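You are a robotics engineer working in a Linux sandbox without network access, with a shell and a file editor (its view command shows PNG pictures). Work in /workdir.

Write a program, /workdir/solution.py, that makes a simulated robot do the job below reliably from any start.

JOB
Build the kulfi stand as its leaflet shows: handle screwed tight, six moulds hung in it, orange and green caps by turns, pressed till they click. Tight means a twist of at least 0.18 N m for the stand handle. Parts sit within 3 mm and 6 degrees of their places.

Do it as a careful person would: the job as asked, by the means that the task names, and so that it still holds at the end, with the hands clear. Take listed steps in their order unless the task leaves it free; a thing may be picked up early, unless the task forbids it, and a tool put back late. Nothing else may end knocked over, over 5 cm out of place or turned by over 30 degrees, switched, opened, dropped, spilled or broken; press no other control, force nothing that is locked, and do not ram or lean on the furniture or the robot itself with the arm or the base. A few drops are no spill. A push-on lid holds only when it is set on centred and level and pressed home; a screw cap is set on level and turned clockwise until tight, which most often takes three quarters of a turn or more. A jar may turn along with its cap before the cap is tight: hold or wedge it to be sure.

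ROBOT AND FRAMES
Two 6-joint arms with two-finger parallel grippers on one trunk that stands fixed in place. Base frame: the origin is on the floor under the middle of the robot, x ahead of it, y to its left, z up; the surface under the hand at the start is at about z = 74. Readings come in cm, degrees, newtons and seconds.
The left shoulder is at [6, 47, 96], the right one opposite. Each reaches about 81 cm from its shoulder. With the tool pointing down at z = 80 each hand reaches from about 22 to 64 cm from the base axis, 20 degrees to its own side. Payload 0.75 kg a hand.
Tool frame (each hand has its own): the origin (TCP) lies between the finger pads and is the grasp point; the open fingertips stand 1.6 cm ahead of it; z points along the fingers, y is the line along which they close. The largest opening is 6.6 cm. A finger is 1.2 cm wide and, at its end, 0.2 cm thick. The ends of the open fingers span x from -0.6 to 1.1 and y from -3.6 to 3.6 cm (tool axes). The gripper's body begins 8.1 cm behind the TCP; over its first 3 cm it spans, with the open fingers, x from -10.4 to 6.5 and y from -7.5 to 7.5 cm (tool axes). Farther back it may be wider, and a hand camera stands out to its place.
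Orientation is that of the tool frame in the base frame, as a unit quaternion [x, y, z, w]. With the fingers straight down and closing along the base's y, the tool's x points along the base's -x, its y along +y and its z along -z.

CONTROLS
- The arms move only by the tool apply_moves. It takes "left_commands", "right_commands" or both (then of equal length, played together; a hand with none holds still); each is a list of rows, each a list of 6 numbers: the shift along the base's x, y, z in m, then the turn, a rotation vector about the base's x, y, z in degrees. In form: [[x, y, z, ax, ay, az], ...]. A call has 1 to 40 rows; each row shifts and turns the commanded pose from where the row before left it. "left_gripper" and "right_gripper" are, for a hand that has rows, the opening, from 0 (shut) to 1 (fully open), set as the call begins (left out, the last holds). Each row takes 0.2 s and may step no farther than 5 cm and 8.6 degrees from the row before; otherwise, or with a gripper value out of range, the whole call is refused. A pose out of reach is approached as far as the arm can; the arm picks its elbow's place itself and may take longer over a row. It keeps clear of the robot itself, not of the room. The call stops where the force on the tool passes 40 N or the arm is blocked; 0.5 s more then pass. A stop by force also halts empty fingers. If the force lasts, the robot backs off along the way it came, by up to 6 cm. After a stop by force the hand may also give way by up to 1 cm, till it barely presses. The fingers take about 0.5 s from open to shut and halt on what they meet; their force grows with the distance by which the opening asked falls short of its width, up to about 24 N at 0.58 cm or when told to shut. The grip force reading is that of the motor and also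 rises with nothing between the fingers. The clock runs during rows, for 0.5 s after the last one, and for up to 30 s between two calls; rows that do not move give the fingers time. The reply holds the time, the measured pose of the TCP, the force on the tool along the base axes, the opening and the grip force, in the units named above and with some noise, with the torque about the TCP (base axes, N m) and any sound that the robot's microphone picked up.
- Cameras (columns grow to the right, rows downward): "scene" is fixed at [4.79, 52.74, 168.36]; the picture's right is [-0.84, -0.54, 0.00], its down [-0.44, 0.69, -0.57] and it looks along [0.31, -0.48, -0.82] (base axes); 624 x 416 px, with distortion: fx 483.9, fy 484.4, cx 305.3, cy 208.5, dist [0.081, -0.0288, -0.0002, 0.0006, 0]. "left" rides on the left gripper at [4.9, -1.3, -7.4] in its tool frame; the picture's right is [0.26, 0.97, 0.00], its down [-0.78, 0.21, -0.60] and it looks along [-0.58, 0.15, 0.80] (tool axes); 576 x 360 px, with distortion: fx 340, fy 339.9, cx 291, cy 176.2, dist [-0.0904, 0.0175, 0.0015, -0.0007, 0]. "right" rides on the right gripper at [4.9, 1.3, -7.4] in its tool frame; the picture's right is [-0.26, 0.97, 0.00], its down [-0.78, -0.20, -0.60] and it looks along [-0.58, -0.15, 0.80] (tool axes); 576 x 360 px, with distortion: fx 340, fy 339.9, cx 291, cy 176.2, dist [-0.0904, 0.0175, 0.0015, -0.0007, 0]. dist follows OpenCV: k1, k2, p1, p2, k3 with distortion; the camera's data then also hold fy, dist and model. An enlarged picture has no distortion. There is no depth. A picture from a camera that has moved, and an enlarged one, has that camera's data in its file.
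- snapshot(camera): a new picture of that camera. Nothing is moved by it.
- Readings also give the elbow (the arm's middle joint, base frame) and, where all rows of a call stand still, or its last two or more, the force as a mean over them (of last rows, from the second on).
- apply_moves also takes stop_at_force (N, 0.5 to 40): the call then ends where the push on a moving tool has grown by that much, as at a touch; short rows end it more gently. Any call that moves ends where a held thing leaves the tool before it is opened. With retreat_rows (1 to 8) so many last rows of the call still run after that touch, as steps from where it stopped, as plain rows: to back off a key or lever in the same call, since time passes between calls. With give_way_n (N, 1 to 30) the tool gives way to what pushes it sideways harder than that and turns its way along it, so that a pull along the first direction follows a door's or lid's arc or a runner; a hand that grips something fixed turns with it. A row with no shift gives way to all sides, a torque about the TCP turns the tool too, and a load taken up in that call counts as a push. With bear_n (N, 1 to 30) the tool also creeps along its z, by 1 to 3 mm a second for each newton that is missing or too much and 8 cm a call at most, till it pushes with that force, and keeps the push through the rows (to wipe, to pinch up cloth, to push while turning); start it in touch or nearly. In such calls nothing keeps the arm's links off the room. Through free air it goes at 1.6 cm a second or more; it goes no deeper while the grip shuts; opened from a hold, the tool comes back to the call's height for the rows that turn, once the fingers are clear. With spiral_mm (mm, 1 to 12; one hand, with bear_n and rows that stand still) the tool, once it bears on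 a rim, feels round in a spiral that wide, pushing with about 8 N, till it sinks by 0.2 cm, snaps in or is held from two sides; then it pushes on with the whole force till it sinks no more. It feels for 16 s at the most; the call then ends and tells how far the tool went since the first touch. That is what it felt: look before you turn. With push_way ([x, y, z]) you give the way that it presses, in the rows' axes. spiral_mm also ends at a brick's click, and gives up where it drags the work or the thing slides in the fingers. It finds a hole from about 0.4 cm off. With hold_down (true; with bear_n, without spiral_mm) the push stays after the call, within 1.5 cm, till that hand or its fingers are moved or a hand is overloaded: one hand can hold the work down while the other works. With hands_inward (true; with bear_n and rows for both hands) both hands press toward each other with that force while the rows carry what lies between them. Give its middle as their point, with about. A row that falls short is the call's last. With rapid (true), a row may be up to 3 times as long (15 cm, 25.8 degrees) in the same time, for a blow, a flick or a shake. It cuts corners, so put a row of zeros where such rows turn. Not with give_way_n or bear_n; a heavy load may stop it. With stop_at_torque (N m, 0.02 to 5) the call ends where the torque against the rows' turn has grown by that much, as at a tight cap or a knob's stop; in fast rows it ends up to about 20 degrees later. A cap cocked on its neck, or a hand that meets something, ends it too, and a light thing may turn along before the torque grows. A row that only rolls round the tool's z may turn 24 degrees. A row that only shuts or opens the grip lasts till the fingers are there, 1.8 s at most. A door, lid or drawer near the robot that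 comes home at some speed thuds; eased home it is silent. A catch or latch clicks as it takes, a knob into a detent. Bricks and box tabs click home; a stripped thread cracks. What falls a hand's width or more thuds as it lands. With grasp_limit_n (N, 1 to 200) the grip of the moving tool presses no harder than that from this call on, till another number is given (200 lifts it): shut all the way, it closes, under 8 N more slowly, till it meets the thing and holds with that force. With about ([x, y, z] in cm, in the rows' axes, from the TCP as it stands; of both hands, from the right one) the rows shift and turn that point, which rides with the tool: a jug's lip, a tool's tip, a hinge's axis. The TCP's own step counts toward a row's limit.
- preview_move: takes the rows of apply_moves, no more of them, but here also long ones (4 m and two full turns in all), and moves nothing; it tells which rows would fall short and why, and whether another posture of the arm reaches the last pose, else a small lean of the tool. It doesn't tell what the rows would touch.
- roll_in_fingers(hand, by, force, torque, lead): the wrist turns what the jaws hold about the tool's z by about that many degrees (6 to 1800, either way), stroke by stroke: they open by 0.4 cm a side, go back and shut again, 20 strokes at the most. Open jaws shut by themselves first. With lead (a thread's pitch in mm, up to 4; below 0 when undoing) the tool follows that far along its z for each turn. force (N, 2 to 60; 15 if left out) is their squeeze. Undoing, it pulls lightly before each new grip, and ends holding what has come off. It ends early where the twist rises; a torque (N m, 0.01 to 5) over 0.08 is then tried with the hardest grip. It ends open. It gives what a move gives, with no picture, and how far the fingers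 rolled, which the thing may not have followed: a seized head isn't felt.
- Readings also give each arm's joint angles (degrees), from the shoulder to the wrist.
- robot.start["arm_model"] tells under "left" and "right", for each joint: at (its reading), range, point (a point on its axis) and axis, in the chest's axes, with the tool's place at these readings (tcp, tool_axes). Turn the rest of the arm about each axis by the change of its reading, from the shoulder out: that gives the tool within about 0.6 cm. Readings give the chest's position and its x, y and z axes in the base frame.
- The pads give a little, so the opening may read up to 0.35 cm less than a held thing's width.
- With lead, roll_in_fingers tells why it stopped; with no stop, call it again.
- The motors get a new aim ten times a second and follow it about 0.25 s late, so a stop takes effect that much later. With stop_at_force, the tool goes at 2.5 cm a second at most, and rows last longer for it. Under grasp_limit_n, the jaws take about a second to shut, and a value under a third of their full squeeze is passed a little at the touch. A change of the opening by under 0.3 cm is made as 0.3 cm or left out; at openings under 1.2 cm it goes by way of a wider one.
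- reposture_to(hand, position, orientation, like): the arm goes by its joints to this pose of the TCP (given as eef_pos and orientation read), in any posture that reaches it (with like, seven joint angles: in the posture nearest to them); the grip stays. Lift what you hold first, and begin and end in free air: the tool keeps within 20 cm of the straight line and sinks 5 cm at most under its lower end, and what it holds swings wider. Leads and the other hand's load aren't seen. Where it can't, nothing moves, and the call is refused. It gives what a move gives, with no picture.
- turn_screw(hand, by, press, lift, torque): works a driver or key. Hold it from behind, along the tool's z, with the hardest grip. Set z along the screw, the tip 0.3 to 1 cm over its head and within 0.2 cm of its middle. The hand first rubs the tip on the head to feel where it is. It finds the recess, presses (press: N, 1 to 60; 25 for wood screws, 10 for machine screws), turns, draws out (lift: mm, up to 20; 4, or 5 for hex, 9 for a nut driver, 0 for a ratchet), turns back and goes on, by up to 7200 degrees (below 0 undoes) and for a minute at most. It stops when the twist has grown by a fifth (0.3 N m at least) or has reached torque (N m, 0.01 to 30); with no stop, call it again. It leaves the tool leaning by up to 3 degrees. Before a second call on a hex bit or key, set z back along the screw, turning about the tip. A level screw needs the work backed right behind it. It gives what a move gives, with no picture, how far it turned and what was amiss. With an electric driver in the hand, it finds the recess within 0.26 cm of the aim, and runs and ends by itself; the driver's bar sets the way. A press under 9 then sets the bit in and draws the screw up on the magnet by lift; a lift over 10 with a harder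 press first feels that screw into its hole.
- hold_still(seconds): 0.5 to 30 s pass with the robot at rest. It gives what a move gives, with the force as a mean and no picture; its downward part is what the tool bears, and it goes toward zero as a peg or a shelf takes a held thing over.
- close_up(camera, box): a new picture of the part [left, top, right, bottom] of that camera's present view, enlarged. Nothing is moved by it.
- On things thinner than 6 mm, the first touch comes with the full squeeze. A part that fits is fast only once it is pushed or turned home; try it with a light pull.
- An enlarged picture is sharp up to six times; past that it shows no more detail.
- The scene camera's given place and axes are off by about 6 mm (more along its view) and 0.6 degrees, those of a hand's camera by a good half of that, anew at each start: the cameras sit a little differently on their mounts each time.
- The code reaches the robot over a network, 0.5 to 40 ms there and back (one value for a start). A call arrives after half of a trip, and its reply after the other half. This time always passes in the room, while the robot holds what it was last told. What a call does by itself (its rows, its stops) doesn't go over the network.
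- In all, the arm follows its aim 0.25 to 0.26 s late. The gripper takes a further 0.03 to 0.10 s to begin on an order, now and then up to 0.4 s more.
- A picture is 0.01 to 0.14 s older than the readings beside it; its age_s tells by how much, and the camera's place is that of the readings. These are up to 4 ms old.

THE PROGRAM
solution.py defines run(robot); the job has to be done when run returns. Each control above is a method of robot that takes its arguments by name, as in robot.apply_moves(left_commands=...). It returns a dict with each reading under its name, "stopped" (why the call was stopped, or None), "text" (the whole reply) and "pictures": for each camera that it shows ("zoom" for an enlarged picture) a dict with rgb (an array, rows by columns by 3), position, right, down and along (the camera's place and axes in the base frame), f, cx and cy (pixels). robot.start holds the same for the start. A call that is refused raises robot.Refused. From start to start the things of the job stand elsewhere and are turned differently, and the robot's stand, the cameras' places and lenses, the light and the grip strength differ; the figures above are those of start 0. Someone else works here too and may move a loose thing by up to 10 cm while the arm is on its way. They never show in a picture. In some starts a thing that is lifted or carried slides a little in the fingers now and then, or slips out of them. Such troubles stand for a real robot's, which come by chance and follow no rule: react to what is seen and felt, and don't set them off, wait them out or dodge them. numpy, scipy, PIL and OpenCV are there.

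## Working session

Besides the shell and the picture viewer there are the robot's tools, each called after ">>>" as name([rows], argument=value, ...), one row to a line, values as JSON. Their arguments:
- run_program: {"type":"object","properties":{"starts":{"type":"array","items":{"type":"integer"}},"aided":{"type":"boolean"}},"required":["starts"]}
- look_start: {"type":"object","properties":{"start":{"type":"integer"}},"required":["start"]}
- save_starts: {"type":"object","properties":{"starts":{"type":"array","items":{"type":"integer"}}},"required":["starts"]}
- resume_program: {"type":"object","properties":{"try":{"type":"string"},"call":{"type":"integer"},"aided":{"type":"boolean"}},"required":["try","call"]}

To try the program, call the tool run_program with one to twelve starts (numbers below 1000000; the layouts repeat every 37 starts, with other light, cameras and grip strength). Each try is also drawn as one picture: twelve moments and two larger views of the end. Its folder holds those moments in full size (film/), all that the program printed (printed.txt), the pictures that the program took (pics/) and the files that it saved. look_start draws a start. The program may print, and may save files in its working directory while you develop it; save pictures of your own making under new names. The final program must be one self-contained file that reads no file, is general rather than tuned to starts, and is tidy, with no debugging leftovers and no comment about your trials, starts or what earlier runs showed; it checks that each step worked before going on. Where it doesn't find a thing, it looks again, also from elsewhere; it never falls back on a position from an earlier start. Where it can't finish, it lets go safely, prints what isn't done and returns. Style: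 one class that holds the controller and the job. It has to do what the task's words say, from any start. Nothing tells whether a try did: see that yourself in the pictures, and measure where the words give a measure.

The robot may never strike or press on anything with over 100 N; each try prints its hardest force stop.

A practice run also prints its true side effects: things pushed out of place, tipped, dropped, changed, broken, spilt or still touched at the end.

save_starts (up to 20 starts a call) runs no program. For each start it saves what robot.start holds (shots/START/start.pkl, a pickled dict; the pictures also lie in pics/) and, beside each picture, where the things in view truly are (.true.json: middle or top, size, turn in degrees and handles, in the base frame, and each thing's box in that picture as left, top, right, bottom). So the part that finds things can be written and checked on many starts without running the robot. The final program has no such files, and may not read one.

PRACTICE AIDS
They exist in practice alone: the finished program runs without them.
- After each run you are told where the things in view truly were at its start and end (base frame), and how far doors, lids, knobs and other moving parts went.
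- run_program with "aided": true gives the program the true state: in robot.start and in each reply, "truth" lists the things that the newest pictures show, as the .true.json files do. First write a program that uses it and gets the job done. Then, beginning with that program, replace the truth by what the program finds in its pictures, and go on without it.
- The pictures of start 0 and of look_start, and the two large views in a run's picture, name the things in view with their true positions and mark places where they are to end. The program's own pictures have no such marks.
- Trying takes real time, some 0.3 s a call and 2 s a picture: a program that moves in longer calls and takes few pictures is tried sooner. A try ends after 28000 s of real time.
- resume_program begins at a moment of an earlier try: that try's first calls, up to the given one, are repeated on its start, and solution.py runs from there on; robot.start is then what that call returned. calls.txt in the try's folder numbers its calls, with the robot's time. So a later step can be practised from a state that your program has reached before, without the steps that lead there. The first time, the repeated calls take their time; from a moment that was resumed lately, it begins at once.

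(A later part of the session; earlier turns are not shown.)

>>> run_program(starts=[1,0,27,6], aided=true)

```text
start 1: the program ran to its end; ended at 1393 s after 1213 calls; force stops 0; side effects: none; picture: runs/025_start1/film.png
truly, at the start (base frame, cm): kulfi stand foot middle [34.2, -8.6, 79.1], turned 2.0 degrees; black sleeve middle [55.6, 7.4, 76.9], turned -61.0 degrees; holed disc middle [50.5, -35.1, 75.8], turned -88.0 degrees; kulfi mould middle [41.4, 32.8, 79.1], turned 159.0 degrees; kulfi mould middle [45.0, 25.0, 79.5], turned 90.0 degrees; kulfi mould middle [53.0, 25.0, 79.5], turned 90.0 degrees; kulfi mould middle [28.3, 22.6, 79.1], turned 53.0 degrees; kulfi mould middle [45.0, 17.0, 79.5], turned 90.0 degrees; kulfi mould middle [53.0, 17.0, 79.5], turned 90.0 degrees; stand handle middle [24.0, 17.6, 75.7], turned 129.0 degrees; orange cap middle [24.5, -25.7, 75.3], turned -92.0 degrees; green cap middle [26.6, -46.3, 75.5], turned 120.0 degrees; orange cap middle [25.3, -35.6, 75.4], turned 98.0 degrees; green cap middle [31.2, -21.7, 75.3], turned 5.0 degrees; orange cap middle [37.0, -35.4, 75.6], turned 92.0 degrees; green cap middle [37.2, -43.2, 75.6], turned 92.0 degrees
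truly, at the end (base frame, cm): kulfi stand foot middle [28.9, -0.4, 79.1], turned 7.0 degrees; holed disc middle [28.9, -0.4, 82.0], turned -46.0 degrees; kulfi mould middle [27.2, -6.4, 80.1], turned 106.0 degrees; kulfi mould middle [24.6, 4.0, 80.1], turned 25.0 degrees; kulfi mould middle [33.2, -4.9, 80.1], turned 104.0 degrees; kulfi mould middle [34.9, 1.2, 80.1], turned 155.0 degrees; kulfi mould middle [22.9, -2.0, 80.1], turned 107.0 degrees; kulfi mould middle [30.5, 5.5, 80.1], turned -93.0 degrees; stand handle middle [28.9, -0.4, 87.2], turned -17.0 degrees; orange cap middle [22.9, -2.0, 84.0], turned 114.0 degrees; green cap middle [27.2, -6.4, 84.0], turned 4.0 degrees; orange cap middle [33.2, -4.9, 84.0], turned 52.0 degrees; green cap middle [34.9, 1.2, 84.0], turned 113.0 degrees; orange cap middle [30.5, 5.5, 84.0], turned 76.0 degrees; green cap middle [24.6, 4.0, 84.0], turned -142.0 degrees; red tiffin tin middle [27.9, 50.2, 76.3], turned -90.0 degrees

start 0: the program ran to its end; ended at 886 s after 628 calls; force stops 0; side effects: none; picture: runs/025_start0/film.png
truly, at the start (base frame, cm): kulfi stand foot middle [49.8, -4.5, 79.1], turned -173.0 degrees; black sleeve middle [33.0, 33.8, 77.7], turned -40.0 degrees; holed disc middle [55.4, -29.9, 75.8], turned -90.0 degrees; kulfi mould middle [41.2, 29.0, 79.5], turned 92.0 degrees; kulfi mould middle [48.2, 41.4, 75.7], turned 170.0 degrees; kulfi mould middle [62.8, 34.2, 78.3], turned -121.0 degrees; kulfi mould middle [41.5, 21.0, 79.5], turned 92.0 degrees; kulfi mould middle [49.5, 21.3, 79.5], turned 92.0 degrees; kulfi mould middle [66.2, 22.9, 75.7], turned 38.0 degrees; stand handle middle [34.9, 18.9, 76.1], turned -88.0 degrees; orange cap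 middle [34.8, -22.0, 75.6], turned 90.0 degrees; green cap middle [34.7, -37.6, 75.6], turned 90.0 degrees; orange cap middle [34.7, -29.8, 75.6], turned 90.0 degrees; green cap middle [42.0, -22.1, 75.6], turned 90.0 degrees; orange cap middle [41.9, -29.9, 75.6], turned 90.0 degrees; green cap middle [41.9, -37.7, 75.6], turned 90.0 degrees
truly, at the end (base frame, cm): kulfi stand foot middle [33.4, 0.9, 79.1], turned 179.0 degrees; black sleeve middle [33.4, 0.9, 78.1], turned -59.0 degrees; holed disc middle [33.4, 0.9, 82.0], turned -44.0 degrees; kulfi mould middle [41.3, 29.0, 79.5], turned 79.0 degrees; kulfi mould middle [48.2, 41.4, 75.7], turned 170.0 degrees; kulfi mould middle [62.8, 34.2, 78.3], turned -121.0 degrees; kulfi mould middle [49.4, 29.3, 79.5], turned 119.0 degrees; kulfi mould middle [49.5, 21.3, 79.5], turned 92.0 degrees; kulfi mould middle [66.2, 22.9, 75.7], turned 37.0 degrees; stand handle middle [34.9, 18.9, 76.1], turned -88.0 degrees; orange cap middle [34.8, -22.0, 75.6], turned 90.0 degrees; green cap middle [34.7, -37.6, 75.6], turned 90.0 degrees; orange cap middle [34.7, -29.8, 75.6], turned 90.0 degrees; green cap middle [42.0, -22.1, 75.6], turned 90.0 degrees; orange cap middle [41.9, -29.9, 75.6], turned 90.0 degrees; green cap middle [41.9, -37.7, 75.6], turned 90.0 degrees

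start 27: the program ran to its end; ended at 1450 s after 1261 calls; force stops 0; side effects: none; picture: runs/025_start27/film.png
truly, at the start (base frame, cm): kulfi stand foot middle [58.2, 9.8, 79.1], turned 35.0 degrees; black sleeve middle [68.9, 49.8, 76.9], turned 80.0 degrees; holed disc middle [58.0, -20.0, 75.8], turned -90.0 degrees; kulfi mould middle [45.8, 39.7, 79.5], turned 90.0 degrees; kulfi mould middle [53.8, 39.7, 79.5], turned 90.0 degrees; kulfi mould middle [70.1, 40.9, 76.0], turned -98.0 degrees; kulfi mould middle [50.1, 24.8, 79.1], turned -166.0 degrees; kulfi mould middle [53.8, 31.7, 79.5], turned 90.0 degrees; kulfi mould middle [62.3, 25.4, 79.1], turned 135.0 degrees; stand handle middle [40.0, 22.0, 75.7], turned -33.0 degrees; orange cap middle [37.1, -6.8, 75.4], turned 114.0 degrees; green cap middle [34.6, -30.3, 75.6], turned 114.0 degrees; orange cap middle [32.0, -16.0, 75.3], turned 57.0 degrees; green cap middle [50.6, -6.7, 75.4], turned 85.0 degrees; orange cap middle [44.5, -20.0, 75.6], turned 90.0 degrees; green cap middle [44.5, -27.8, 75.6], turned 90.0 degrees
truly, at the end (base frame, cm): kulfi stand foot middle [38.5, 7.6, 79.1], turned 73.0 degrees; holed disc middle [38.5, 7.7, 82.0], turned -61.0 degrees; kulfi mould middle [41.6, 2.2, 80.1], turned 72.0 degrees; kulfi mould middle [35.5, 13.0, 80.1], turned 101.0 degrees; kulfi mould middle [44.7, 7.6, 80.1], turned -105.0 degrees; kulfi mould middle [32.4, 7.8, 80.1], turned 139.0 degrees; kulfi mould middle [41.7, 13.0, 80.1], turned 97.0 degrees; stand handle middle [38.5, 7.6, 87.2], turned 67.0 degrees; orange cap middle [41.8, 13.0, 84.0], turned -41.0 degrees; green cap middle [44.7, 7.6, 84.0], turned 138.0 degrees; orange cap middle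 [32.4, 7.8, 84.0], turned -122.0 degrees; green cap middle [35.5, 13.0, 84.0], turned 22.0 degrees; orange cap middle [41.6, 2.2, 84.0], turned -16.0 degrees; green cap middle [35.3, 2.3, 84.0], turned 145.0 degrees; tiffin lid middle [43.0, 54.8, 75.4], turned 90.0 degrees; red tiffin tin middle [37.9, 65.2, 76.3], turned -90.0 degrees

start 6: the program ran to its end; ended at 1087 s after 744 calls; force stops 0; side effects: none; picture: runs/025_start6/film.png
truly, at the start (base frame, cm): kulfi stand foot middle [53.9, -7.5, 79.1], turned -174.0 degrees; black sleeve middle [46.1, 38.3, 77.7], turned 111.0 degrees; holed disc middle [53.0, -30.0, 75.8], turned -90.0 degrees; kulfi mould middle [42.0, 30.0, 79.5], turned 90.0 degrees; kulfi mould middle [50.0, 30.0, 79.5], turned 90.0 degrees; kulfi mould middle [58.0, 30.0, 79.5], turned 90.0 degrees; kulfi mould middle [37.3, 12.1, 78.3], turned 165.0 degrees; kulfi mould middle [53.9, 9.8, 76.0], turned 2.0 degrees; kulfi mould middle [58.0, 22.0, 79.5], turned 90.0 degrees; stand handle middle [31.9, 24.1, 76.1], turned -161.0 degrees; orange cap middle [29.6, -17.8, 75.4], turned 169.0 degrees; green cap middle [32.4, -42.3, 75.6], turned -105.0 degrees; orange cap middle [28.0, -30.7, 75.5], turned 19.0 degrees; green cap middle [39.4, -19.1, 75.6], turned 136.0 degrees; orange cap middle [39.5, -30.0, 75.6], turned 90.0 degrees; green cap middle [39.5, -37.8, 75.6], turned 90.0 degrees
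truly, at the end (base frame, cm): kulfi stand foot middle [33.4, -1.6, 79.1], turned -167.0 degrees; holed disc middle [33.4, -1.6, 82.0], turned -41.0 degrees; kulfi mould middle [38.2, -5.6, 80.1], turned -108.0 degrees; kulfi mould middle [27.6, -3.7, 80.1], turned 107.0 degrees; kulfi mould middle [28.8, 2.4, 80.1], turned 26.0 degrees; kulfi mould middle [32.3, -7.7, 80.1], turned 137.0 degrees; kulfi mould middle [39.2, 0.4, 80.1], turned -23.0 degrees; kulfi mould middle [34.5, 4.5, 80.1], turned -173.0 degrees; stand handle middle [33.4, -1.6, 87.2], turned 34.0 degrees; orange cap middle [29.6, -17.8, 75.4], turned 169.0 degrees; green cap middle [32.4, -42.3, 75.6], turned -105.0 degrees; orange cap middle [28.0, -30.7, 75.5], turned 19.0 degrees; green cap middle [39.4, -19.1, 75.6], turned 136.0 degrees; orange cap middle [39.5, -30.0, 75.6], turned 90.0 degrees; green cap middle [39.5, -37.8, 75.6], turned 90.0 degrees; red tiffin tin middle [32.9, 55.2, 76.3], turned -90.0 degrees
```

```bash
cd /workdir && cp solution.py /tmp/sol025.py
cat > a <<'E'
#!/bin/bash
# a RUN START...: anomalies
r=$1; shift
for s in "$@"; do echo "== $s"; grep -v '^$' /workdir/runs/${r}_start$s/printed.txt | grep 'STOPPED\|PREVIEW\|SHORT\|TEXT\|= False\|plan_move = None\|bring = None\|plan_slide = None\|VERDICT\|Error\|Not done\|stock [a-z]\|real \|make_room\|put_aside\|search_stand\|thud\|crack\|tighten' | grep -v 'take = False\|search_for = False\|force on the tool changed' | sed 's/  */ /g; s/\[ /[/g; s/ \]/]/g' | cut -c1-${W:-110} | awk '{k=$0; sub(/^\[[0-9]+ [0-9]+s\]/,"",k); if(c[k]++<2) print}' | head -${N:-14}; done
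E
chmod +x a; ./a 025 0 6 1 27
```

```text
== 0
[98 94s] stock handle:doubtful mould:doubtful
[474 584s] measure_stand = False
[486 601s] search_stand = None
[492 608s] plan_move = None
[492 608s] thread = False
[498 631s] plan_move = None
[498 631s] thread = False
[504 653s] > make_room [handle[35.46 19.11 76.26] t86.8]
[504 653s] > put_aside mould[42.07 21.26 79.9] t0.9 *
[533 682s] put_aside = True
[533 682s] make_room = None
[546 731s] > make_room [handle[35.46 19.11 76.26] t86.8]
[546 731s] > put_aside mould[41.81 29.25 79.75] t1.2 *
[574 758s] put_aside = True
== 6
[258 283s] settle_at right [33.2 -0.83 87.07] * [0.42 0.02 2.47] 0.06 0.70 = False
[389 421s] STOPPED apply_moves stopped in row 3 (right hand): the torque grew by the amount asked; the command
[397 424s] tighten right = 0.37
[467 530s] measure_stand = False
[602 717s] measure_stand = False
[694 825s] hang_mould = False
[703 840s] plan_move = None
[703 840s] plan_move = None
[703 840s] hang_mould = False
[709 877s] > make_room [mould[34.12 5.2 79.6] t0.9]
[709 877s] make_room = None
[721 946s] > make_room [mould[34.12 5.2 79.6] t0.9]
[721 946s] make_room = None
Not done: hang the moulds, press the caps on
== 1
[98 91s] stock handle:doubtful
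[274 316s] check_seat = False
[274 316s] thread = False
[286 328s] check_seat = False
[438 512s] bring = None
[438 512s] set_down = False
[439 512s] bring = None
[439 512s] set_down = False
[442 517s] glide left [25.6 18.85 76.2] * 0.40 = False
[613 726s] STOPPED apply_moves stopped in row 4 (left hand): the torque grew by the amount asked; the commande
[627 733s] tighten left = 0.39
[811 914s] STOPPED apply_moves stopped in row 6 (left hand): the held thing left the tool; the commanded pose 
[812 915s] still_holds left = False
[812 915s] lift = False
== 27
[395 463s] STOPPED apply_moves stopped in row 15 (left hand): the torque grew by the amount asked; the command
[405 468s] tighten left = 0.38
[466 567s] measure_stand = False
[570 690s] hang_mould = False
[624 743s] measure_stand = False
[724 876s] sight = False
[724 876s] slip_over = False
[724 876s] cap_mould = False
[913 1095s] slip_over = False
[913 1095s] cap_mould = False
[920 1102s] bring = None
[920 1102s] set_down = False
[921 1102s] bring = None
[921 1102s] set_down = False
```

```bash
cd /workdir && wc -l src/*.py && ls dev runs | head -100
```

```text
   233 src/10_geometry.py
   211 src/20_shapes.py
   131 src/30_pictures.py
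   241 src/40_finding.py
   247 src/50_controller.py
   109 src/55_world.py
   235 src/60_planning.py
   322 src/65_handling.py
   339 src/70_job.py
     3 src/90_run.py
  2071 total
dev:
a0.py
a1.py
a10.py
a2.py
a3.py
a4.py
a5.py
a6.py
a7.py
a8.py
a9.py
ba0.py
build.py
c.py
ck.py
e1.py
e2.py
e3.py
e4.py
e5.py
ed.py
full.py
harness.py
kin0.py
lint.py
mont.py
off.py
show.py
sim0.py
t0.py
t1.py
t10.py
t11.py
t12.py
t13.py
t14.py
t15.py
t16.py
t17.py
t18.py
t19.py
t2.py
t20.py
t3.py
t4.py
t5.py
t6.py
t7.py
t8.py
t9.py
tr.py
v.py
vis0.py
x1.py
x2.py
x3.py
x4.py
x5.py
x6.py
x7.py
x8.py
xbase.py

runs:
003_start0
004_start0
004_start2
004_start4
005_start0
005_start10
006_start2
007_start2
007_start8
008_start2
009_start0
009_start1
009_start19
009_start27
009_start35
009_start6
010_start0
010_start1
010_start19
010_start27
010_start35
010_start6
011_start1
011_start27
012_start1
013_start1
014_start1
015_start1
016_start1
016_start27
017_start1
018_start1
019_start1
020_start1
021_start1
```

```bash
cd /workdir && cat src/10_geometry.py src/20_shapes.py src/30_pictures.py
```

```text
"""Builds the kulfi stand with two arms and their hand cameras.

The arms first calibrate themselves from overlapping pictures of the table. Every part is then
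found by matching its outline in several pictures, and looked at again before it is taken, in the
hand, and once it is in place. Lengths are in cm and angles in degrees, in the calibrated base frame.
"""
from functools import lru_cache, partial
from itertools import islice, product
from types import SimpleNamespace as Record

import cv2
import numpy as np
from scipy import ndimage
from scipy.sparse import coo_matrix
from scipy.sparse.csgraph import connected_components, dijkstra
from scipy.spatial import ConvexHull, KDTree
from scipy.spatial.transform import Rotation

# ---------------------------------------------------------------- geometry

X, Y, UP = np.eye(3)


def unit(v):
    v = np.asarray(v, float)
    return v / np.maximum(np.linalg.norm(v, axis=-1, keepdims=True), 1e-12)


def length(v):
    return np.linalg.norm(v, axis=-1)


def turn(vector):
    """Rotation matrix of a rotation vector."""
    return Rotation.from_rotvec(np.array(vector, float), degrees=True).as_matrix()


def turn_of(matrix):
    """Rotation vector of a rotation matrix."""
    return Rotation.from_matrix(matrix).as_rotvec(degrees=True)


def turns_between(frames):
    """Rotation vectors that lead from each frame to the next."""
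    return turn_of(frames[1:] @ np.swapaxes(frames[:-1], 1, 2))


def spin(axis, angle):
    """Rotation matrices about the coordinate axis 0, 1 or 2."""
    angle = np.radians(angle)
    i, j = (axis + 1) % 3, (axis + 2) % 3
    matrix = np.zeros(np.shape(angle) + (3, 3))
    matrix[..., axis, axis] = 1
    matrix[..., i, i] = matrix[..., j, j] = np.cos(angle)
    matrix[..., j, i], matrix[..., i, j] = np.sin(angle), -np.sin(angle)
    return matrix


def angle_between(a, b):
    return np.degrees(np.arctan2(length(np.cross(a, b)), (a * b).sum(-1)))


def swing(a, b):
    """The shortest rotation that takes direction a to direction b."""
    return turn(unit(np.cross(a, b)) * angle_between(a, b))


def frame_along(axis):
    """A frame whose z is the given axis."""
    return swing(UP, axis) if axis[2] > -0.999 else swing(-UP, axis) @ spin(0, 180)


def bearing(v):
    return np.degrees(np.arctan2(v[..., 1], v[..., 0]))


def heading(angle):
    return spin(2, angle)[..., 0]


def box(xs, ys, zs):
    return np.array(list(product(xs, ys, zs)), float)


def hull(points):
    """A convex body: its corners, and its faces as rows (normal, offset)."""
    shell = ConvexHull(points)
    return Record(corners=shell.points[shell.vertices], faces=np.unique(shell.equations.round(4), axis=0))


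def placed(body, origin, frame):
    normals = body.faces[:, :3] @ frame.T
    return Record(corners=body.corners @ frame.T + origin, faces=np.c_[normals, body.faces[:, 3] - normals @ origin])


def distance_to(body, points):
    """Signed distance of points from a convex body; near its corners it reads short."""
    return (body.faces[:, :3] @ points.T + body.faces[:, 3:]).max(0)


def skin_of_bodies(bodies):
    """Points that fill convex bodies coarsely."""
    shares = np.array([0, 0.25, 0.5])[:, None, None, None]
    return np.concatenate([(shares * b.corners[:, None] + (1 - shares) * b.corners).reshape(-1, 3) for b in bodies])


def hidden(points, eye, bodies, margin=0.0):
    """Which points lie behind or in one of the bodies, seen from the eye."""
    covered = np.zeros(len(points), bool)
    for body in bodies:
        near = (body.faces[:, :3] @ eye + body.faces[:, 3] - margin)[:, None]
        far = body.faces[:, :3] @ points.T + body.faces[:, 3:] - margin
        if ((near[:, 0] > 0) & (far.min(1, initial=1) > 0)).any():
            continue
        crossing = near / np.where(near == far, 1e-9, near - far)
        enter = np.where(far <= near, crossing, 0).max(0, initial=0)
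        leave = np.where(far > near, crossing, 1).min(0, initial=1)
        covered |= enter < leave
    return covered


def circle(centre, axis, radius, count):
    """Points on a circle, and its tangents there."""
    frame = frame_along(axis)
    angles = np.arange(count) * 360 / count
    return centre + radius * heading(angles) @ frame.T, heading(angles + 90) @ frame.T


def segment(start, end, step):
    """Points on a straight line, and its tangents there."""
    count = max(2, int(length(end - start) / step))
    share = (np.arange(count)[:, None] + 0.5) / count
    return start + share * (end - start), np.tile(unit(end - start), (count, 1))


def joined(curves):
    return tuple(np.concatenate(column) for column in zip(*curves))


# ---------------------------------------------------------------- the robot

UPPER_ARM, FOREARM, HAND = np.hypot(30, 6), 30.0, 20.0
ELBOW_OFFSET = np.degrees(np.arctan2(6, 30))
JOINT_LOW = np.array([-60, -66, 18, -120, 14, -170.0])    # clear of limits, full stretch and a straight wrist
JOINT_HIGH = np.array([120, 69.3, 168, 120, 122, 170.0])
HOME = np.array([-5.0, -25, 100, 0, 100, 0])
FULL_GAP, FINGERTIP = 6.6, 1.6
PLATFORM = hull(box((-20, 17), (-65, 65), (70, 82)))
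FOREARM_BODY = hull(box((-4, 4), (-4, 4), (-3, FOREARM + 3)))
FINGER_SECTIONS = ((1.6, -0.2, 0.85, 0.25), (0, -0.75, 1.15, 0.95), (-2.5, -1.85, 1.9, 2.25),
                   (-5, -2.7, 2.8, 2.7), (-6, -2.8, 2.8, 3.1), (-7.8, -2.4, 2.4, 3.0))    # z, x from, x to, thickness
CALIBRATION_SPREAD = np.r_[1, 2, 2, 4, 4, 4, [1] * 3, [0.4] * 6]    # joint zeros, shoulder, camera shift and turn


def shoulder(side):
    return np.array([6, -47.0 * side, 96])


def forward(side, q):
    """TCP, tool frame, elbow and wrist at joint angles q; side is -1 for the left arm and 1 for the right."""
    q = np.moveaxis(np.asarray(q, float), -1, 0)
    base = spin(2, side * q[0])
    elbow = shoulder(side) + UPPER_ARM * (base @ spin(1, q[1] + ELBOW_OFFSET))[..., 2]
    forearm = base @ spin(1, q[1] + q[2])
    wrist = elbow + FOREARM * forearm[..., 2]
    frame = forearm @ spin(2, side * q[3]) @ spin(1, q[4]) @ spin(2, side * q[5])
    return wrist + HAND * frame[..., 2], frame, elbow, wrist


def inverse(side, tcp, frame):
    """Joint angles for tool poses; a pose out of reach comes out with a straight elbow."""
    wrist = tcp - HAND * frame[..., 2] - shoulder(side)
    reach = length(wrist)
    slope = angle_between(wrist, UP)

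    def corner(near, far):
        return np.degrees(np.arccos(np.clip((near ** 2 + reach ** 2 - far ** 2) / (2 * near * reach), -1, 1)))

    upper, lower = slope - corner(UPPER_ARM, FOREARM), slope + corner(FOREARM, UPPER_ARM)
    rest = np.swapaxes(spin(2, bearing(wrist)) @ spin(1, lower), -1, -2) @ frame
    return np.stack([side * bearing(wrist), upper - ELBOW_OFFSET, lower - upper + ELBOW_OFFSET,
                     side * bearing(rest[..., 2]), angle_between(rest[..., 2], UP),
                     side * bearing(rest[..., 2, :] * [-1, 1, 0])], -1)


def joint_room(q):
    """Degrees left to the nearest joint limit."""
    return np.minimum(q - JOINT_LOW, JOINT_HIGH - q).min(-1)


def joint_play(q, weight=0.0):
    """The edges of the band in which each joint's reading trails its command, with a weight in the hand."""
    tcp, _, elbow, wrist = forward(1, q)
    lever = length((0.75 * wrist + 0.25 * tcp - shoulder(1))[:2])
    torques = weight / 100 * np.array([0, length((tcp - shoulder(1))[:2]), length((tcp - elbow)[:2]), 0, 0, 0])
    middle = np.array([0, 0.034 * lever - 0.25, 0.42, 0, 0, 0]) + [0, 0.35, 0.22, 0, 0, 0] * torques
    half = np.array([0.15, 0.3 + 0.015 * lever, 0.35, 0.2, 0.22, 0.2]) + 0.1 * np.maximum(torques, 0)
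    return middle + [-half, half]


def lens_place(side):
    return np.array([4.9, 1.3 * side, -7.4])


@lru_cache(None)
def gripper(side, gap_mm):
    """The gripper as convex bodies in the tool frame, the two fingers first."""
    half = gap_mm / 20
    fingers = [[(x, way * y, z) for z, left, right, thickness in FINGER_SECTIONS
                for x in (left, right) for y in (half, half + thickness)] for way in (1, -1)]
    rail = box((-2.2, 2.2), (-7.6, 7.6), (-8, -10.5))
    camera = box((2, 6.5), (1.3 * side - 2, 1.3 * side + 2), (-7.9, -11))
    bracket = np.r_[box((-10.6, -6), (-3.2, 3.2), (-8.3, -13)), box((-12, -2), (-3.2, 3.2), (-11, -15))]
    wrist = box((-3.2, 3.2), (-3.8, 3.8), (-10, -23))
    return [hull(points) for points in (*fingers, rail, camera, bracket, wrist)]


def base_room(side, q):
    """How far the hand stays from the robot's platform and from the arm's own column."""
    tcp, frame = forward(side, q)[:2]
    points = np.concatenate([body.corners for body in gripper(side, 50)]) @ frame.T + tcp
    platform = np.maximum(points[:, 0] - 19, points[:, 2] - 83.7)
    column = np.maximum(length((points - shoulder(side))[:, :2]) - 12, points[:, 2] - 102)
    return min(platform.min(), column.min())


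def aimed_camera(side, target, distance, azimuth, lean, roll, rise=0.2):
    """Tool pose whose camera sees the target from a distance, leaning from straight down towards an azimuth."""
    ray = unit(np.array([-0.58, -0.15 * side, 0.8]) + rise * np.array([0.78, 0.2 * side, 0.6]))
    frame = spin(2, azimuth) @ spin(1, -np.asarray(lean)) @ spin(2, roll) @ spin(1, 180) @ swing(ray, UP)
    return target - frame @ ray * np.asarray(distance)[..., None] - frame @ lens_place(side), frame


# ---------------------------------------------------------------- the things of the job

TABLE, BOARD_TOP, RACK_TOP = 74.0, 74.8, 80.8
BOARD = (17.0, 12.5)                                      # half length and half width
RACK_ENDS, RACK_HALF_WIDTH = (-7.5, 16.5), 8.0            # in the mould board's frame
RACK_HOLES = box((-3.5, 4.5, 12.5), (-4, 4), (0,))
PEGS = box((-12.5,), (-4.5, 4.5), (0.5, 1.0, 1.5))[:, None] + 0.35 * heading(90.0 * np.arange(4))
DISC_HOLES = 6.2 * heading(60.0 * np.arange(6))
DISC_PLATE, HOLE_RADIUS = 0.38, 1.88


def turned_shape(profile, rings=(), recess=None, holes=(), colour=None, tinted=()):
    """A solid of revolution. Profile and rings are (radius, height); a recess is (radius, height, mouth radius)."""
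    profile = np.array(profile, float)
    slices = [(a, b) for a, b in zip(profile, profile[1:]) if b[1] > a[1]]
    bodies = [hull(np.concatenate([circle((z + lip) * UP, UP, r, 12)[0] for r, z in ends for lip in (-0.005, 0.005)]))
              for ends in slices]
    rim = np.r_[[(0.1, profile[0, 1])], profile, [(0.1, profile[-1, 1])]]
    stations = np.concatenate([np.linspace(a, b, int(length(b - a) / 0.9) + 1, endpoint=False)
                               for a, b in zip(rim, rim[1:])] + [rim[-1:]])
    skin = np.concatenate([circle(z * UP, UP, r, int(2 * np.pi * r / 0.7) + 1)[0] for r, z in stations])
    return Record(profile=profile, slices=slices, rings=list(rings), recess=recess, holes=holes, wires=(),
                  bodies=bodies, skin=skin, height=profile[-1, 1], colour=colour, tinted=np.array(tinted, float))


def flat_shape(outlines, holes=(), bodies=()):
    """A thing known by closed outlines and holes in level planes."""
    wires = [(a, b) for corners in outlines for a, b in zip(corners, np.roll(corners, 1, 0))]
    skin = [box(*(np.linspace(low, high, int((high - low) / 0.9) + 1) for low, high in zip(b.min(0), b.max(0))))
            for b in bodies]
    return Record(profile=(), slices=(), rings=[], recess=None, holes=holes, wires=wires, height=0.0, colour=None,
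                  bodies=[hull(b) for b in bodies], skin=np.concatenate(skin + [np.zeros((0, 3))]))


def rectangle(xs, ys, z):
    return box(xs, ys, (z,))[[0, 1, 3, 2]]


def rack_shape():
    top, xs, w = RACK_TOP - BOARD_TOP, RACK_ENDS, RACK_HALF_WIDTH
    walls = [box(xs, (way * (w - 0.8), way * w), (0, top)) for way in (1, -1)]
    outlines = [rectangle((-BOARD[0], BOARD[0]), (-BOARD[1], BOARD[1]), 0), rectangle(xs, (-w, w), top)]
    return flat_shape(outlines, [(hole + top * UP, HOLE_RADIUS) for hole in RACK_HOLES],
                      walls + [box(xs, (-w, w), (top - 0.4, top))])


def cap_shape(colour):
    return turned_shape([(2.4, 0), (2.4, 1.6)], colour=colour, tinted=circle(1.6 * UP, UP, 1.4, 6)[0])


SHAPES = {
    'foot': turned_shape([(7.6, 0), (7.6, 0.45), (1, 0.8), (1, 1.2), (0.4, 1.2), (0.4, 10), (0.25, 10.2)]),
    'sleeve': turned_shape([(1, 0), (1, 5.8)], rings=[(0.5, 0), (0.5, 5.8)], colour='black',
                           tinted=np.outer(np.linspace(0.6, 5.2, 6), UP)),
    'disc': turned_shape([(8.8, 0), (8.8, DISC_PLATE), (1.2, DISC_PLATE), (1.2, 2)], rings=[(0.44, 2)],
                         holes=[(hole + DISC_PLATE * UP, HOLE_RADIUS) for hole in DISC_HOLES]),
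    'handle': turned_shape([(1.08, 0), (1.08, 1.4), (0.78, 1.4), (0.78, 5.8), (1.46, 6.45), (1.46, 8), (1.08, 8.4)],
                           rings=[(0.5, 0)], colour='black', tinted=np.outer(np.linspace(0.6, 7.8, 8), UP)),
    'mould': turned_shape([(0.8, 0), (1.86, 5.3), (2.1, 5.6), (2.1, 8.0), (2.03, 8.6)], rings=[(1.85, 8.6)],
                          recess=(1.78, 8.0, 1.85), colour='steel', tinted=np.outer(np.linspace(1.5, 7.5, 7), UP)),
    'orange cap': cap_shape('orange'),
    'green cap': cap_shape('green'),
    'cap board': flat_shape([rectangle((-BOARD[0], BOARD[0]), (-BOARD[1], BOARD[1]), 0)]),
    'rack': rack_shape(),
    'table edge': flat_shape([np.array([-20 * Y, 20 * Y])]),
}
GRIPS = {    # ways to hold a thing: height of the grasp on it, depth of the grasp in the fingers, cost
    'foot': [(6.5, 0.5, 0), (8.5, 0.5, 0.3)],
    'sleeve': [(4.9, 0.6, 0), (5.0, 1.0, 0.3), (3.4, 0.9, 0.8)],
    'disc': [(1.45, 0.8, 0)],
    'handle': [(7.15, 0.6, 0), (7.15, 1.1, 0.8), (4.6, 0.9, 0.5), (2.8, 0.9, 1.5)],
    'mould': [(7.3, 0.6, 0), (7.7, 0.9, 0.3), (6.2, 1.0, 1.0)],
    'orange cap': [(0.95, 0.9, 0)],
    'green cap': [(0.95, 0.9, 0)],
}
BACK = np.array([0, 2, 4.5, 7.5])    # distances from a grasp on the open hand's way in and out


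def thing(kind, origin, frame, **more):
    return Record(kind=kind, shape=SHAPES[kind], origin=np.array(origin, float), frame=frame, **more)


def resting_frame(axis):
    """The frame with that z whose y is level."""
    return spin(2, bearing(axis)) @ spin(1, angle_between(axis, UP))


def point_on(part, height):
    return part.origin + height * part.frame[:, 2]


def middle_of(part):
    return point_on(part, part.shape.height / 2)


def top_of(part):
    return point_on(part, part.shape.height)


def tilt_of(part):
    return angle_between(part.frame[:, 2], UP)


def bodies_of(parts):
    return [placed(body, part.origin, part.frame) for part in parts for body in part.shape.bodies]


def skin_of(part):
    return part.shape.skin @ part.frame.T + part.origin


def hold_of(kind, height, depth, lean, across=0.25):
    """A thing's pose in the tool frame: gripped at a height on its axis, with the tool leaning from that axis."""
    frame = spin(1, 180 - lean).T
    return thing(kind, np.array([across, 0, depth]) - height * frame[:, 2], frame)


def width_of(hold):
    """How wide a thing is where the pads meet it."""
    radii, heights = hold.shape.profile.T
    return 2 * np.interp((np.array([0.25, 0, 0.8]) - hold.origin) @ hold.frame[:, 2], heights, radii)


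@lru_cache(None)
def holds_for(kind):
    """The ways to hold a kind of thing in which the gripper clears it, each with a cost."""
    holds = [(hold_of(kind, height, depth, lean), cost + 0.012 * abs(lean) + 0.1 * (lean % 10))
             for height, depth, cost in GRIPS[kind] for lean in range(-135, 136, 5)]
    return [(hold, cost) for hold, cost in holds
            if min(distance_to(body, skin_of(hold) + back * UP).min()
                   for body in gripper(1, round(10 * width_of(hold)) + 7) for back in BACK) > 0.03]


def carried(hold, tcp, frame):
    """Where a held thing is."""
    return thing(hold.kind, tcp + frame @ hold.origin, frame @ hold.frame)


def seen_from(part, tcp, frame):
    """A thing's pose in a tool's frame."""
    return thing(part.kind, (part.origin - tcp) @ frame, frame.T @ part.frame)


def tool_for(hold, origin, frame):
    """The tool poses that put a held thing at given poses."""
    tool = frame @ hold.frame.T
    return origin - tool @ hold.origin, tool


def self_hidden(shape, points, eye):
    """Which points of a solid of revolution the solid itself hides; all in its own frame."""
    covered = np.zeros(len(points), bool)
    sight = eye - points
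    sight[:, 2] += 1e-9
    for (r0, z0), (r1, z1) in shape.slices:
        ends = (np.array([[z0 + 0.01], [z1 - 0.01]]) - points[:, 2]) / sight[:, 2]
        first, last = np.maximum(ends.min(0), 0), np.minimum(ends.max(0), 1)
        slope = (r1 - r0) / (z1 - z0)
        radius, growth = r0 - 0.01 + slope * (points[:, 2] - z0), slope * sight[:, 2]
        a = (sight[:, :2] ** 2).sum(1) - growth ** 2
        b = (sight[:, :2] * points[:, :2]).sum(1) - radius * growth
        c = (points[:, :2] ** 2).sum(1) - radius ** 2
        t = np.array([first, last, np.clip(-b / np.maximum(a, 1e-9), first, last)])
        covered |= (first < last) & ((a * t * t + 2 * b * t + c).min(0) < 0)
    return covered


@lru_cache(None)
def fixed_edges(kind, step):
    shape = SHAPES[kind]
    rings = [(z * UP, r) for r, z in [*shape.profile, *shape.rings]] + list(shape.holes)
    return joined([circle(centre, UP, r, int(max(8, 2 * np.pi * r / step))) for centre, r in rings]
                  + [segment(a, b, step) for a, b in shape.wires])


def outline(part, eye, step):
    """Points and tangents of the part's edges and contours that face the eye."""
    shape, eye = part.shape, (eye - part.origin) @ part.frame
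    curves = [fixed_edges(part.kind, step)]
    towards = unit(eye * [1, 1, 0])
    for (r0, z0), (r1, z1) in shape.slices:
        cosine = (r0 + (r1 - r0) / (z1 - z0) * (eye[2] - z0)) / max(length(eye[:2]), 1e-6)
        if z1 - z0 > step and abs(cosine) < 1:
            for way in (1, -1):
                out = cosine * towards + way * np.sqrt(1 - cosine ** 2) * np.array([-towards[1], towards[0], 0])
                curves.append(segment(z0 * UP + r0 * out, z1 * UP + r1 * out, step))
    points, tangents = joined(curves)
    seen = ~(self_hidden(shape, points, eye) if shape.slices else hidden(points, eye, shape.bodies, -0.05))
    points, tangents = points[seen], tangents[seen]
    if shape.recess and eye[2] > shape.height:
        radius, z, mouth = shape.recess
        ring, along = circle(z * UP, UP, radius, int(2 * np.pi * radius / step))
        seen = length((ring + (eye - ring) * (shape.height - z) / (eye[2] - z))[:, :2]) < mouth - 0.1
        points, tangents = np.r_[points, ring[seen]], np.r_[tangents, along[seen]]
    return points @ part.frame.T + part.origin, tangents @ part.frame.T


def rest_poses(kind):
    """The ways a thing may rest: (height of its middle, tilt, bearings to try)."""
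    ground, half = (TABLE + BOARD_TOP) / 2, SHAPES[kind].height / 2
    around = np.arange(0, 360, 12)
    return {'foot': [(TABLE + half, 0, [0])],
            'disc': [(BOARD_TOP + half, 0, np.arange(0, 60, 5))],
            'sleeve': [(ground + half, 0, [0]), (ground + 1, 90, np.arange(0, 180, 12))],
            'handle': [(ground + half, 0, [0]), (ground + 1.45, 89, around)],
            'mould': [(TABLE + half, 0, [0]), (BOARD_TOP + 0.2 + half, 0, [0]), (ground + 1.6, 82, around)],
            'cap board': [(BOARD_TOP, 0, np.arange(-20, 21, 2))],
            'table edge': [(TABLE, 0, np.arange(-10, 11, 1))],
            'rack': [(BOARD_TOP, 0, np.arange(-20, 21, 2))]}.get(kind, [(ground + 0.2 + half, 0, [0])])


# ---------------------------------------------------------------- pictures

def project(view, points):
    local = (points - view.eye) @ view.frame
    depth = np.maximum(local[..., 2], 0.3)
    x, y = local[..., 0] / depth, local[..., 1] / depth
    k1, k2, p1, p2, _ = view.distortion
    r = np.minimum(x * x + y * y, 2)
    gain = 1 + k1 * r + k2 * r * r
    return view.centre + view.focal * np.stack([x * gain + 2 * p1 * x * y + p2 * (r + 2 * x * x),
                                                y * gain + 2 * p2 * x * y + p1 * (r + 2 * y * y)], -1)


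def camera_rays(view, pixels):
    """Directions of pixels in the camera's own frame."""
    matrix = np.array([[view.focal[0], 0, view.centre[0]], [0, view.focal[1], view.centre[1]], [0, 0, 1]])
    flat = cv2.undistortPoints(np.array(pixels, float).reshape(-1, 1, 2), matrix, view.distortion)[:, 0]
    return unit(np.c_[flat, np.ones(len(flat))])


def in_picture(view, pixels, border=3):
    rows, columns = view.rgb.shape[:2]
    return ((pixels > border) & (pixels < np.array([columns, rows]) - 1 - border)).all(-1)


def sample(image, pixels):
    pixels = np.asarray(pixels, np.float32)
    return cv2.remap(image, pixels[..., 0], pixels[..., 1], cv2.INTER_LINEAR, borderMode=cv2.BORDER_REPLICATE)


def lab_of(view):
    return cv2.GaussianBlur(cv2.cvtColor(view.rgb.astype(np.float32) / 255, cv2.COLOR_RGB2Lab), (0, 0), 0.7)


def robot_mask(view):
    """1 where the picture is free of the robot itself."""
    rows, columns = view.rgb.shape[:2]
    grid = np.stack(np.meshgrid(np.arange(2, columns, 4), np.arange(2, rows, 4)), -1)
    far = view.eye + 70 * camera_rays(view, grid) @ view.frame.T
    free = ~hidden(far, view.eye, view.robot, 0.15).reshape(grid.shape[:2])
    free = cv2.erode(free.astype(np.uint8), np.ones((3, 3)))
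    return cv2.resize(free, (columns, rows), interpolation=cv2.INTER_NEAREST)


def keypoints(view):
    """Rays, descriptors and weights of a picture's SIFT features."""
    finder = cv2.SIFT_create(1500, contrastThreshold=0.01, enable_precise_upscale=True)
    found, codes = finder.detectAndCompute(cv2.cvtColor(view.rgb, cv2.COLOR_RGB2GRAY), robot_mask(view))
    if len(found) < 2:
        return np.tile(UP, (2, 1)), np.zeros((2, 128), np.float32), np.zeros(2)
    sizes = np.array([point.size for point in found])
    return (camera_rays(view, [point.pt for point in found]), np.sqrt(codes / codes.sum(1, keepdims=True)),
            1 / (1 + (sizes / 6) ** 2))


def feature_tracks(features):
    """Features seen in three pictures or more: for each sighting its picture, track, ray and weight."""
    first = np.cumsum([0] + [len(rays) for rays, _, _ in features])
    links = [np.zeros((0, 2), int)]
    for i in range(len(features)):
        for j in range(i):
            likeness = features[i][1] @ features[j][1].T
            a, b = np.arange(len(likeness)), likeness.argmax(1)
            second, best = np.partition(likeness, -2, axis=1)[:, -2:].T
            clear = (likeness.argmax(0)[b] == a) & (1 - best < 0.6 * (1 - second))
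            if clear.sum() < 15:
                continue
            a, b = a[clear], b[clear]
            here, there = features[i][0][a], features[j][0][b]
            _, agree = cv2.findEssentialMat(here[:, :2] / here[:, 2:], there[:, :2] / there[:, 2:], np.eye(3),
                                            cv2.RANSAC, 0.999, 1 / 340)
            if agree is not None and agree.sum() >= 12:
                links.append(np.c_[a + first[i], b + first[j]][agree.ravel() > 0])
    links = np.concatenate(links)
    _, track = connected_components(coo_matrix((np.ones(len(links)), links.T), (first[-1],) * 2), directed=False)
    picture = np.repeat(np.arange(len(features)), np.diff(first))
    sightings = np.bincount(track)
    pictures = np.bincount(np.unique(track * len(features) + picture) // len(features))
    keep = ((sightings >= 3) & (pictures == sightings))[track]
    return (picture[keep], np.unique(track[keep], return_inverse=True)[1],
            np.concatenate([f[0] for f in features])[keep], np.concatenate([f[2] for f in features])[keep])


def triangulate(eyes, rays, track, weight):
    """The point of each track, and each sighting's miss in pixels and its range."""
    across = (np.eye(3) - rays[:, :, None] * rays[:, None, :]) * weight[:, None, None]
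    normal = np.stack([np.bincount(track, term) for term in across.reshape(-1, 9).T], 1).reshape(-1, 3, 3)
    pull = np.stack([np.bincount(track, term) for term in np.einsum('nij,nj->in', across, eyes)], 1)
    points = np.linalg.solve(normal + 1e-10 * np.eye(3), pull[..., None])[..., 0]
    sight = points[track] - eyes
    return points, (unit(sight) - rays) * 340, length(sight)


def camera_pose(side, errors, q, eye, frame):
    """Where a camera truly is that reads as (eye, frame), given its arm's errors."""
    read_tcp, read_tool = forward(side, q)[:2]
    tcp, tool = forward(side, q + errors[:6])[:2]
    return (tcp + errors[6:9] + tool @ (read_tool.T @ (eye - read_tcp) + errors[9:12]),
            tool @ turn(errors[12:]) @ read_tool.T @ frame)


def bundle_adjust(views, errors):
    """Both arms' errors (2 x 15) that make the pictures agree, their covariance, and the well-seen points."""
    picture, track, rays, trust = feature_tracks([view.features for view in views])
    spread = np.tile(CALIBRATION_SPREAD, 2)

    def solve(guess, weight):
        poses = [camera_pose(v.side, guess.reshape(2, -1)[int(v.side > 0)], v.q, *v.read_pose) for v in views]
        eyes, frames = (np.array(column)[picture] for column in zip(*poses))
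        return triangulate(eyes, np.einsum('nij,nj->ni', frames, rays), track, weight)

    errors, weight, ranges = errors.ravel(), trust, np.full(len(track), 40.0)
    for tolerance in (20, 8, 3, 1.5, 1, 0.7, 0.6, 0.6):
        for _ in range(3):
            _, miss, ranges = solve(errors, weight / ranges ** 2)
            ranges = np.clip(ranges, 10, 300)
            weight = trust / (1 + (length(miss) / tolerance) ** 2)
        points, miss, _ = solve(errors, weight / ranges ** 2)
        scale = np.sqrt(weight)[:, None] / tolerance
        slopes = np.stack([((solve(errors + nudge, weight / ranges ** 2)[1] - miss) * scale).ravel() / 0.01
                           for nudge in 0.01 * np.eye(len(errors))], 1)
        covariance = np.linalg.inv(slopes.T @ slopes + np.diag(spread ** -2))
        errors = errors - covariance @ (slopes.T @ (miss * scale).ravel() + errors / spread ** 2)
    good = length(miss) < 0.8
    frames = np.array([view.read_pose[1] for view in views])[picture]
    sight = np.einsum('nij,nj->ni', frames, rays) * good[:, None]
    count = np.bincount(track, good)
    parallax = 1 - length(np.stack([np.bincount(track, s) for s in sight.T], 1)) / np.maximum(count, 1)
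    return errors.reshape(2, -1), covariance, points[(count >= 3) & (parallax > 0.005)]
```

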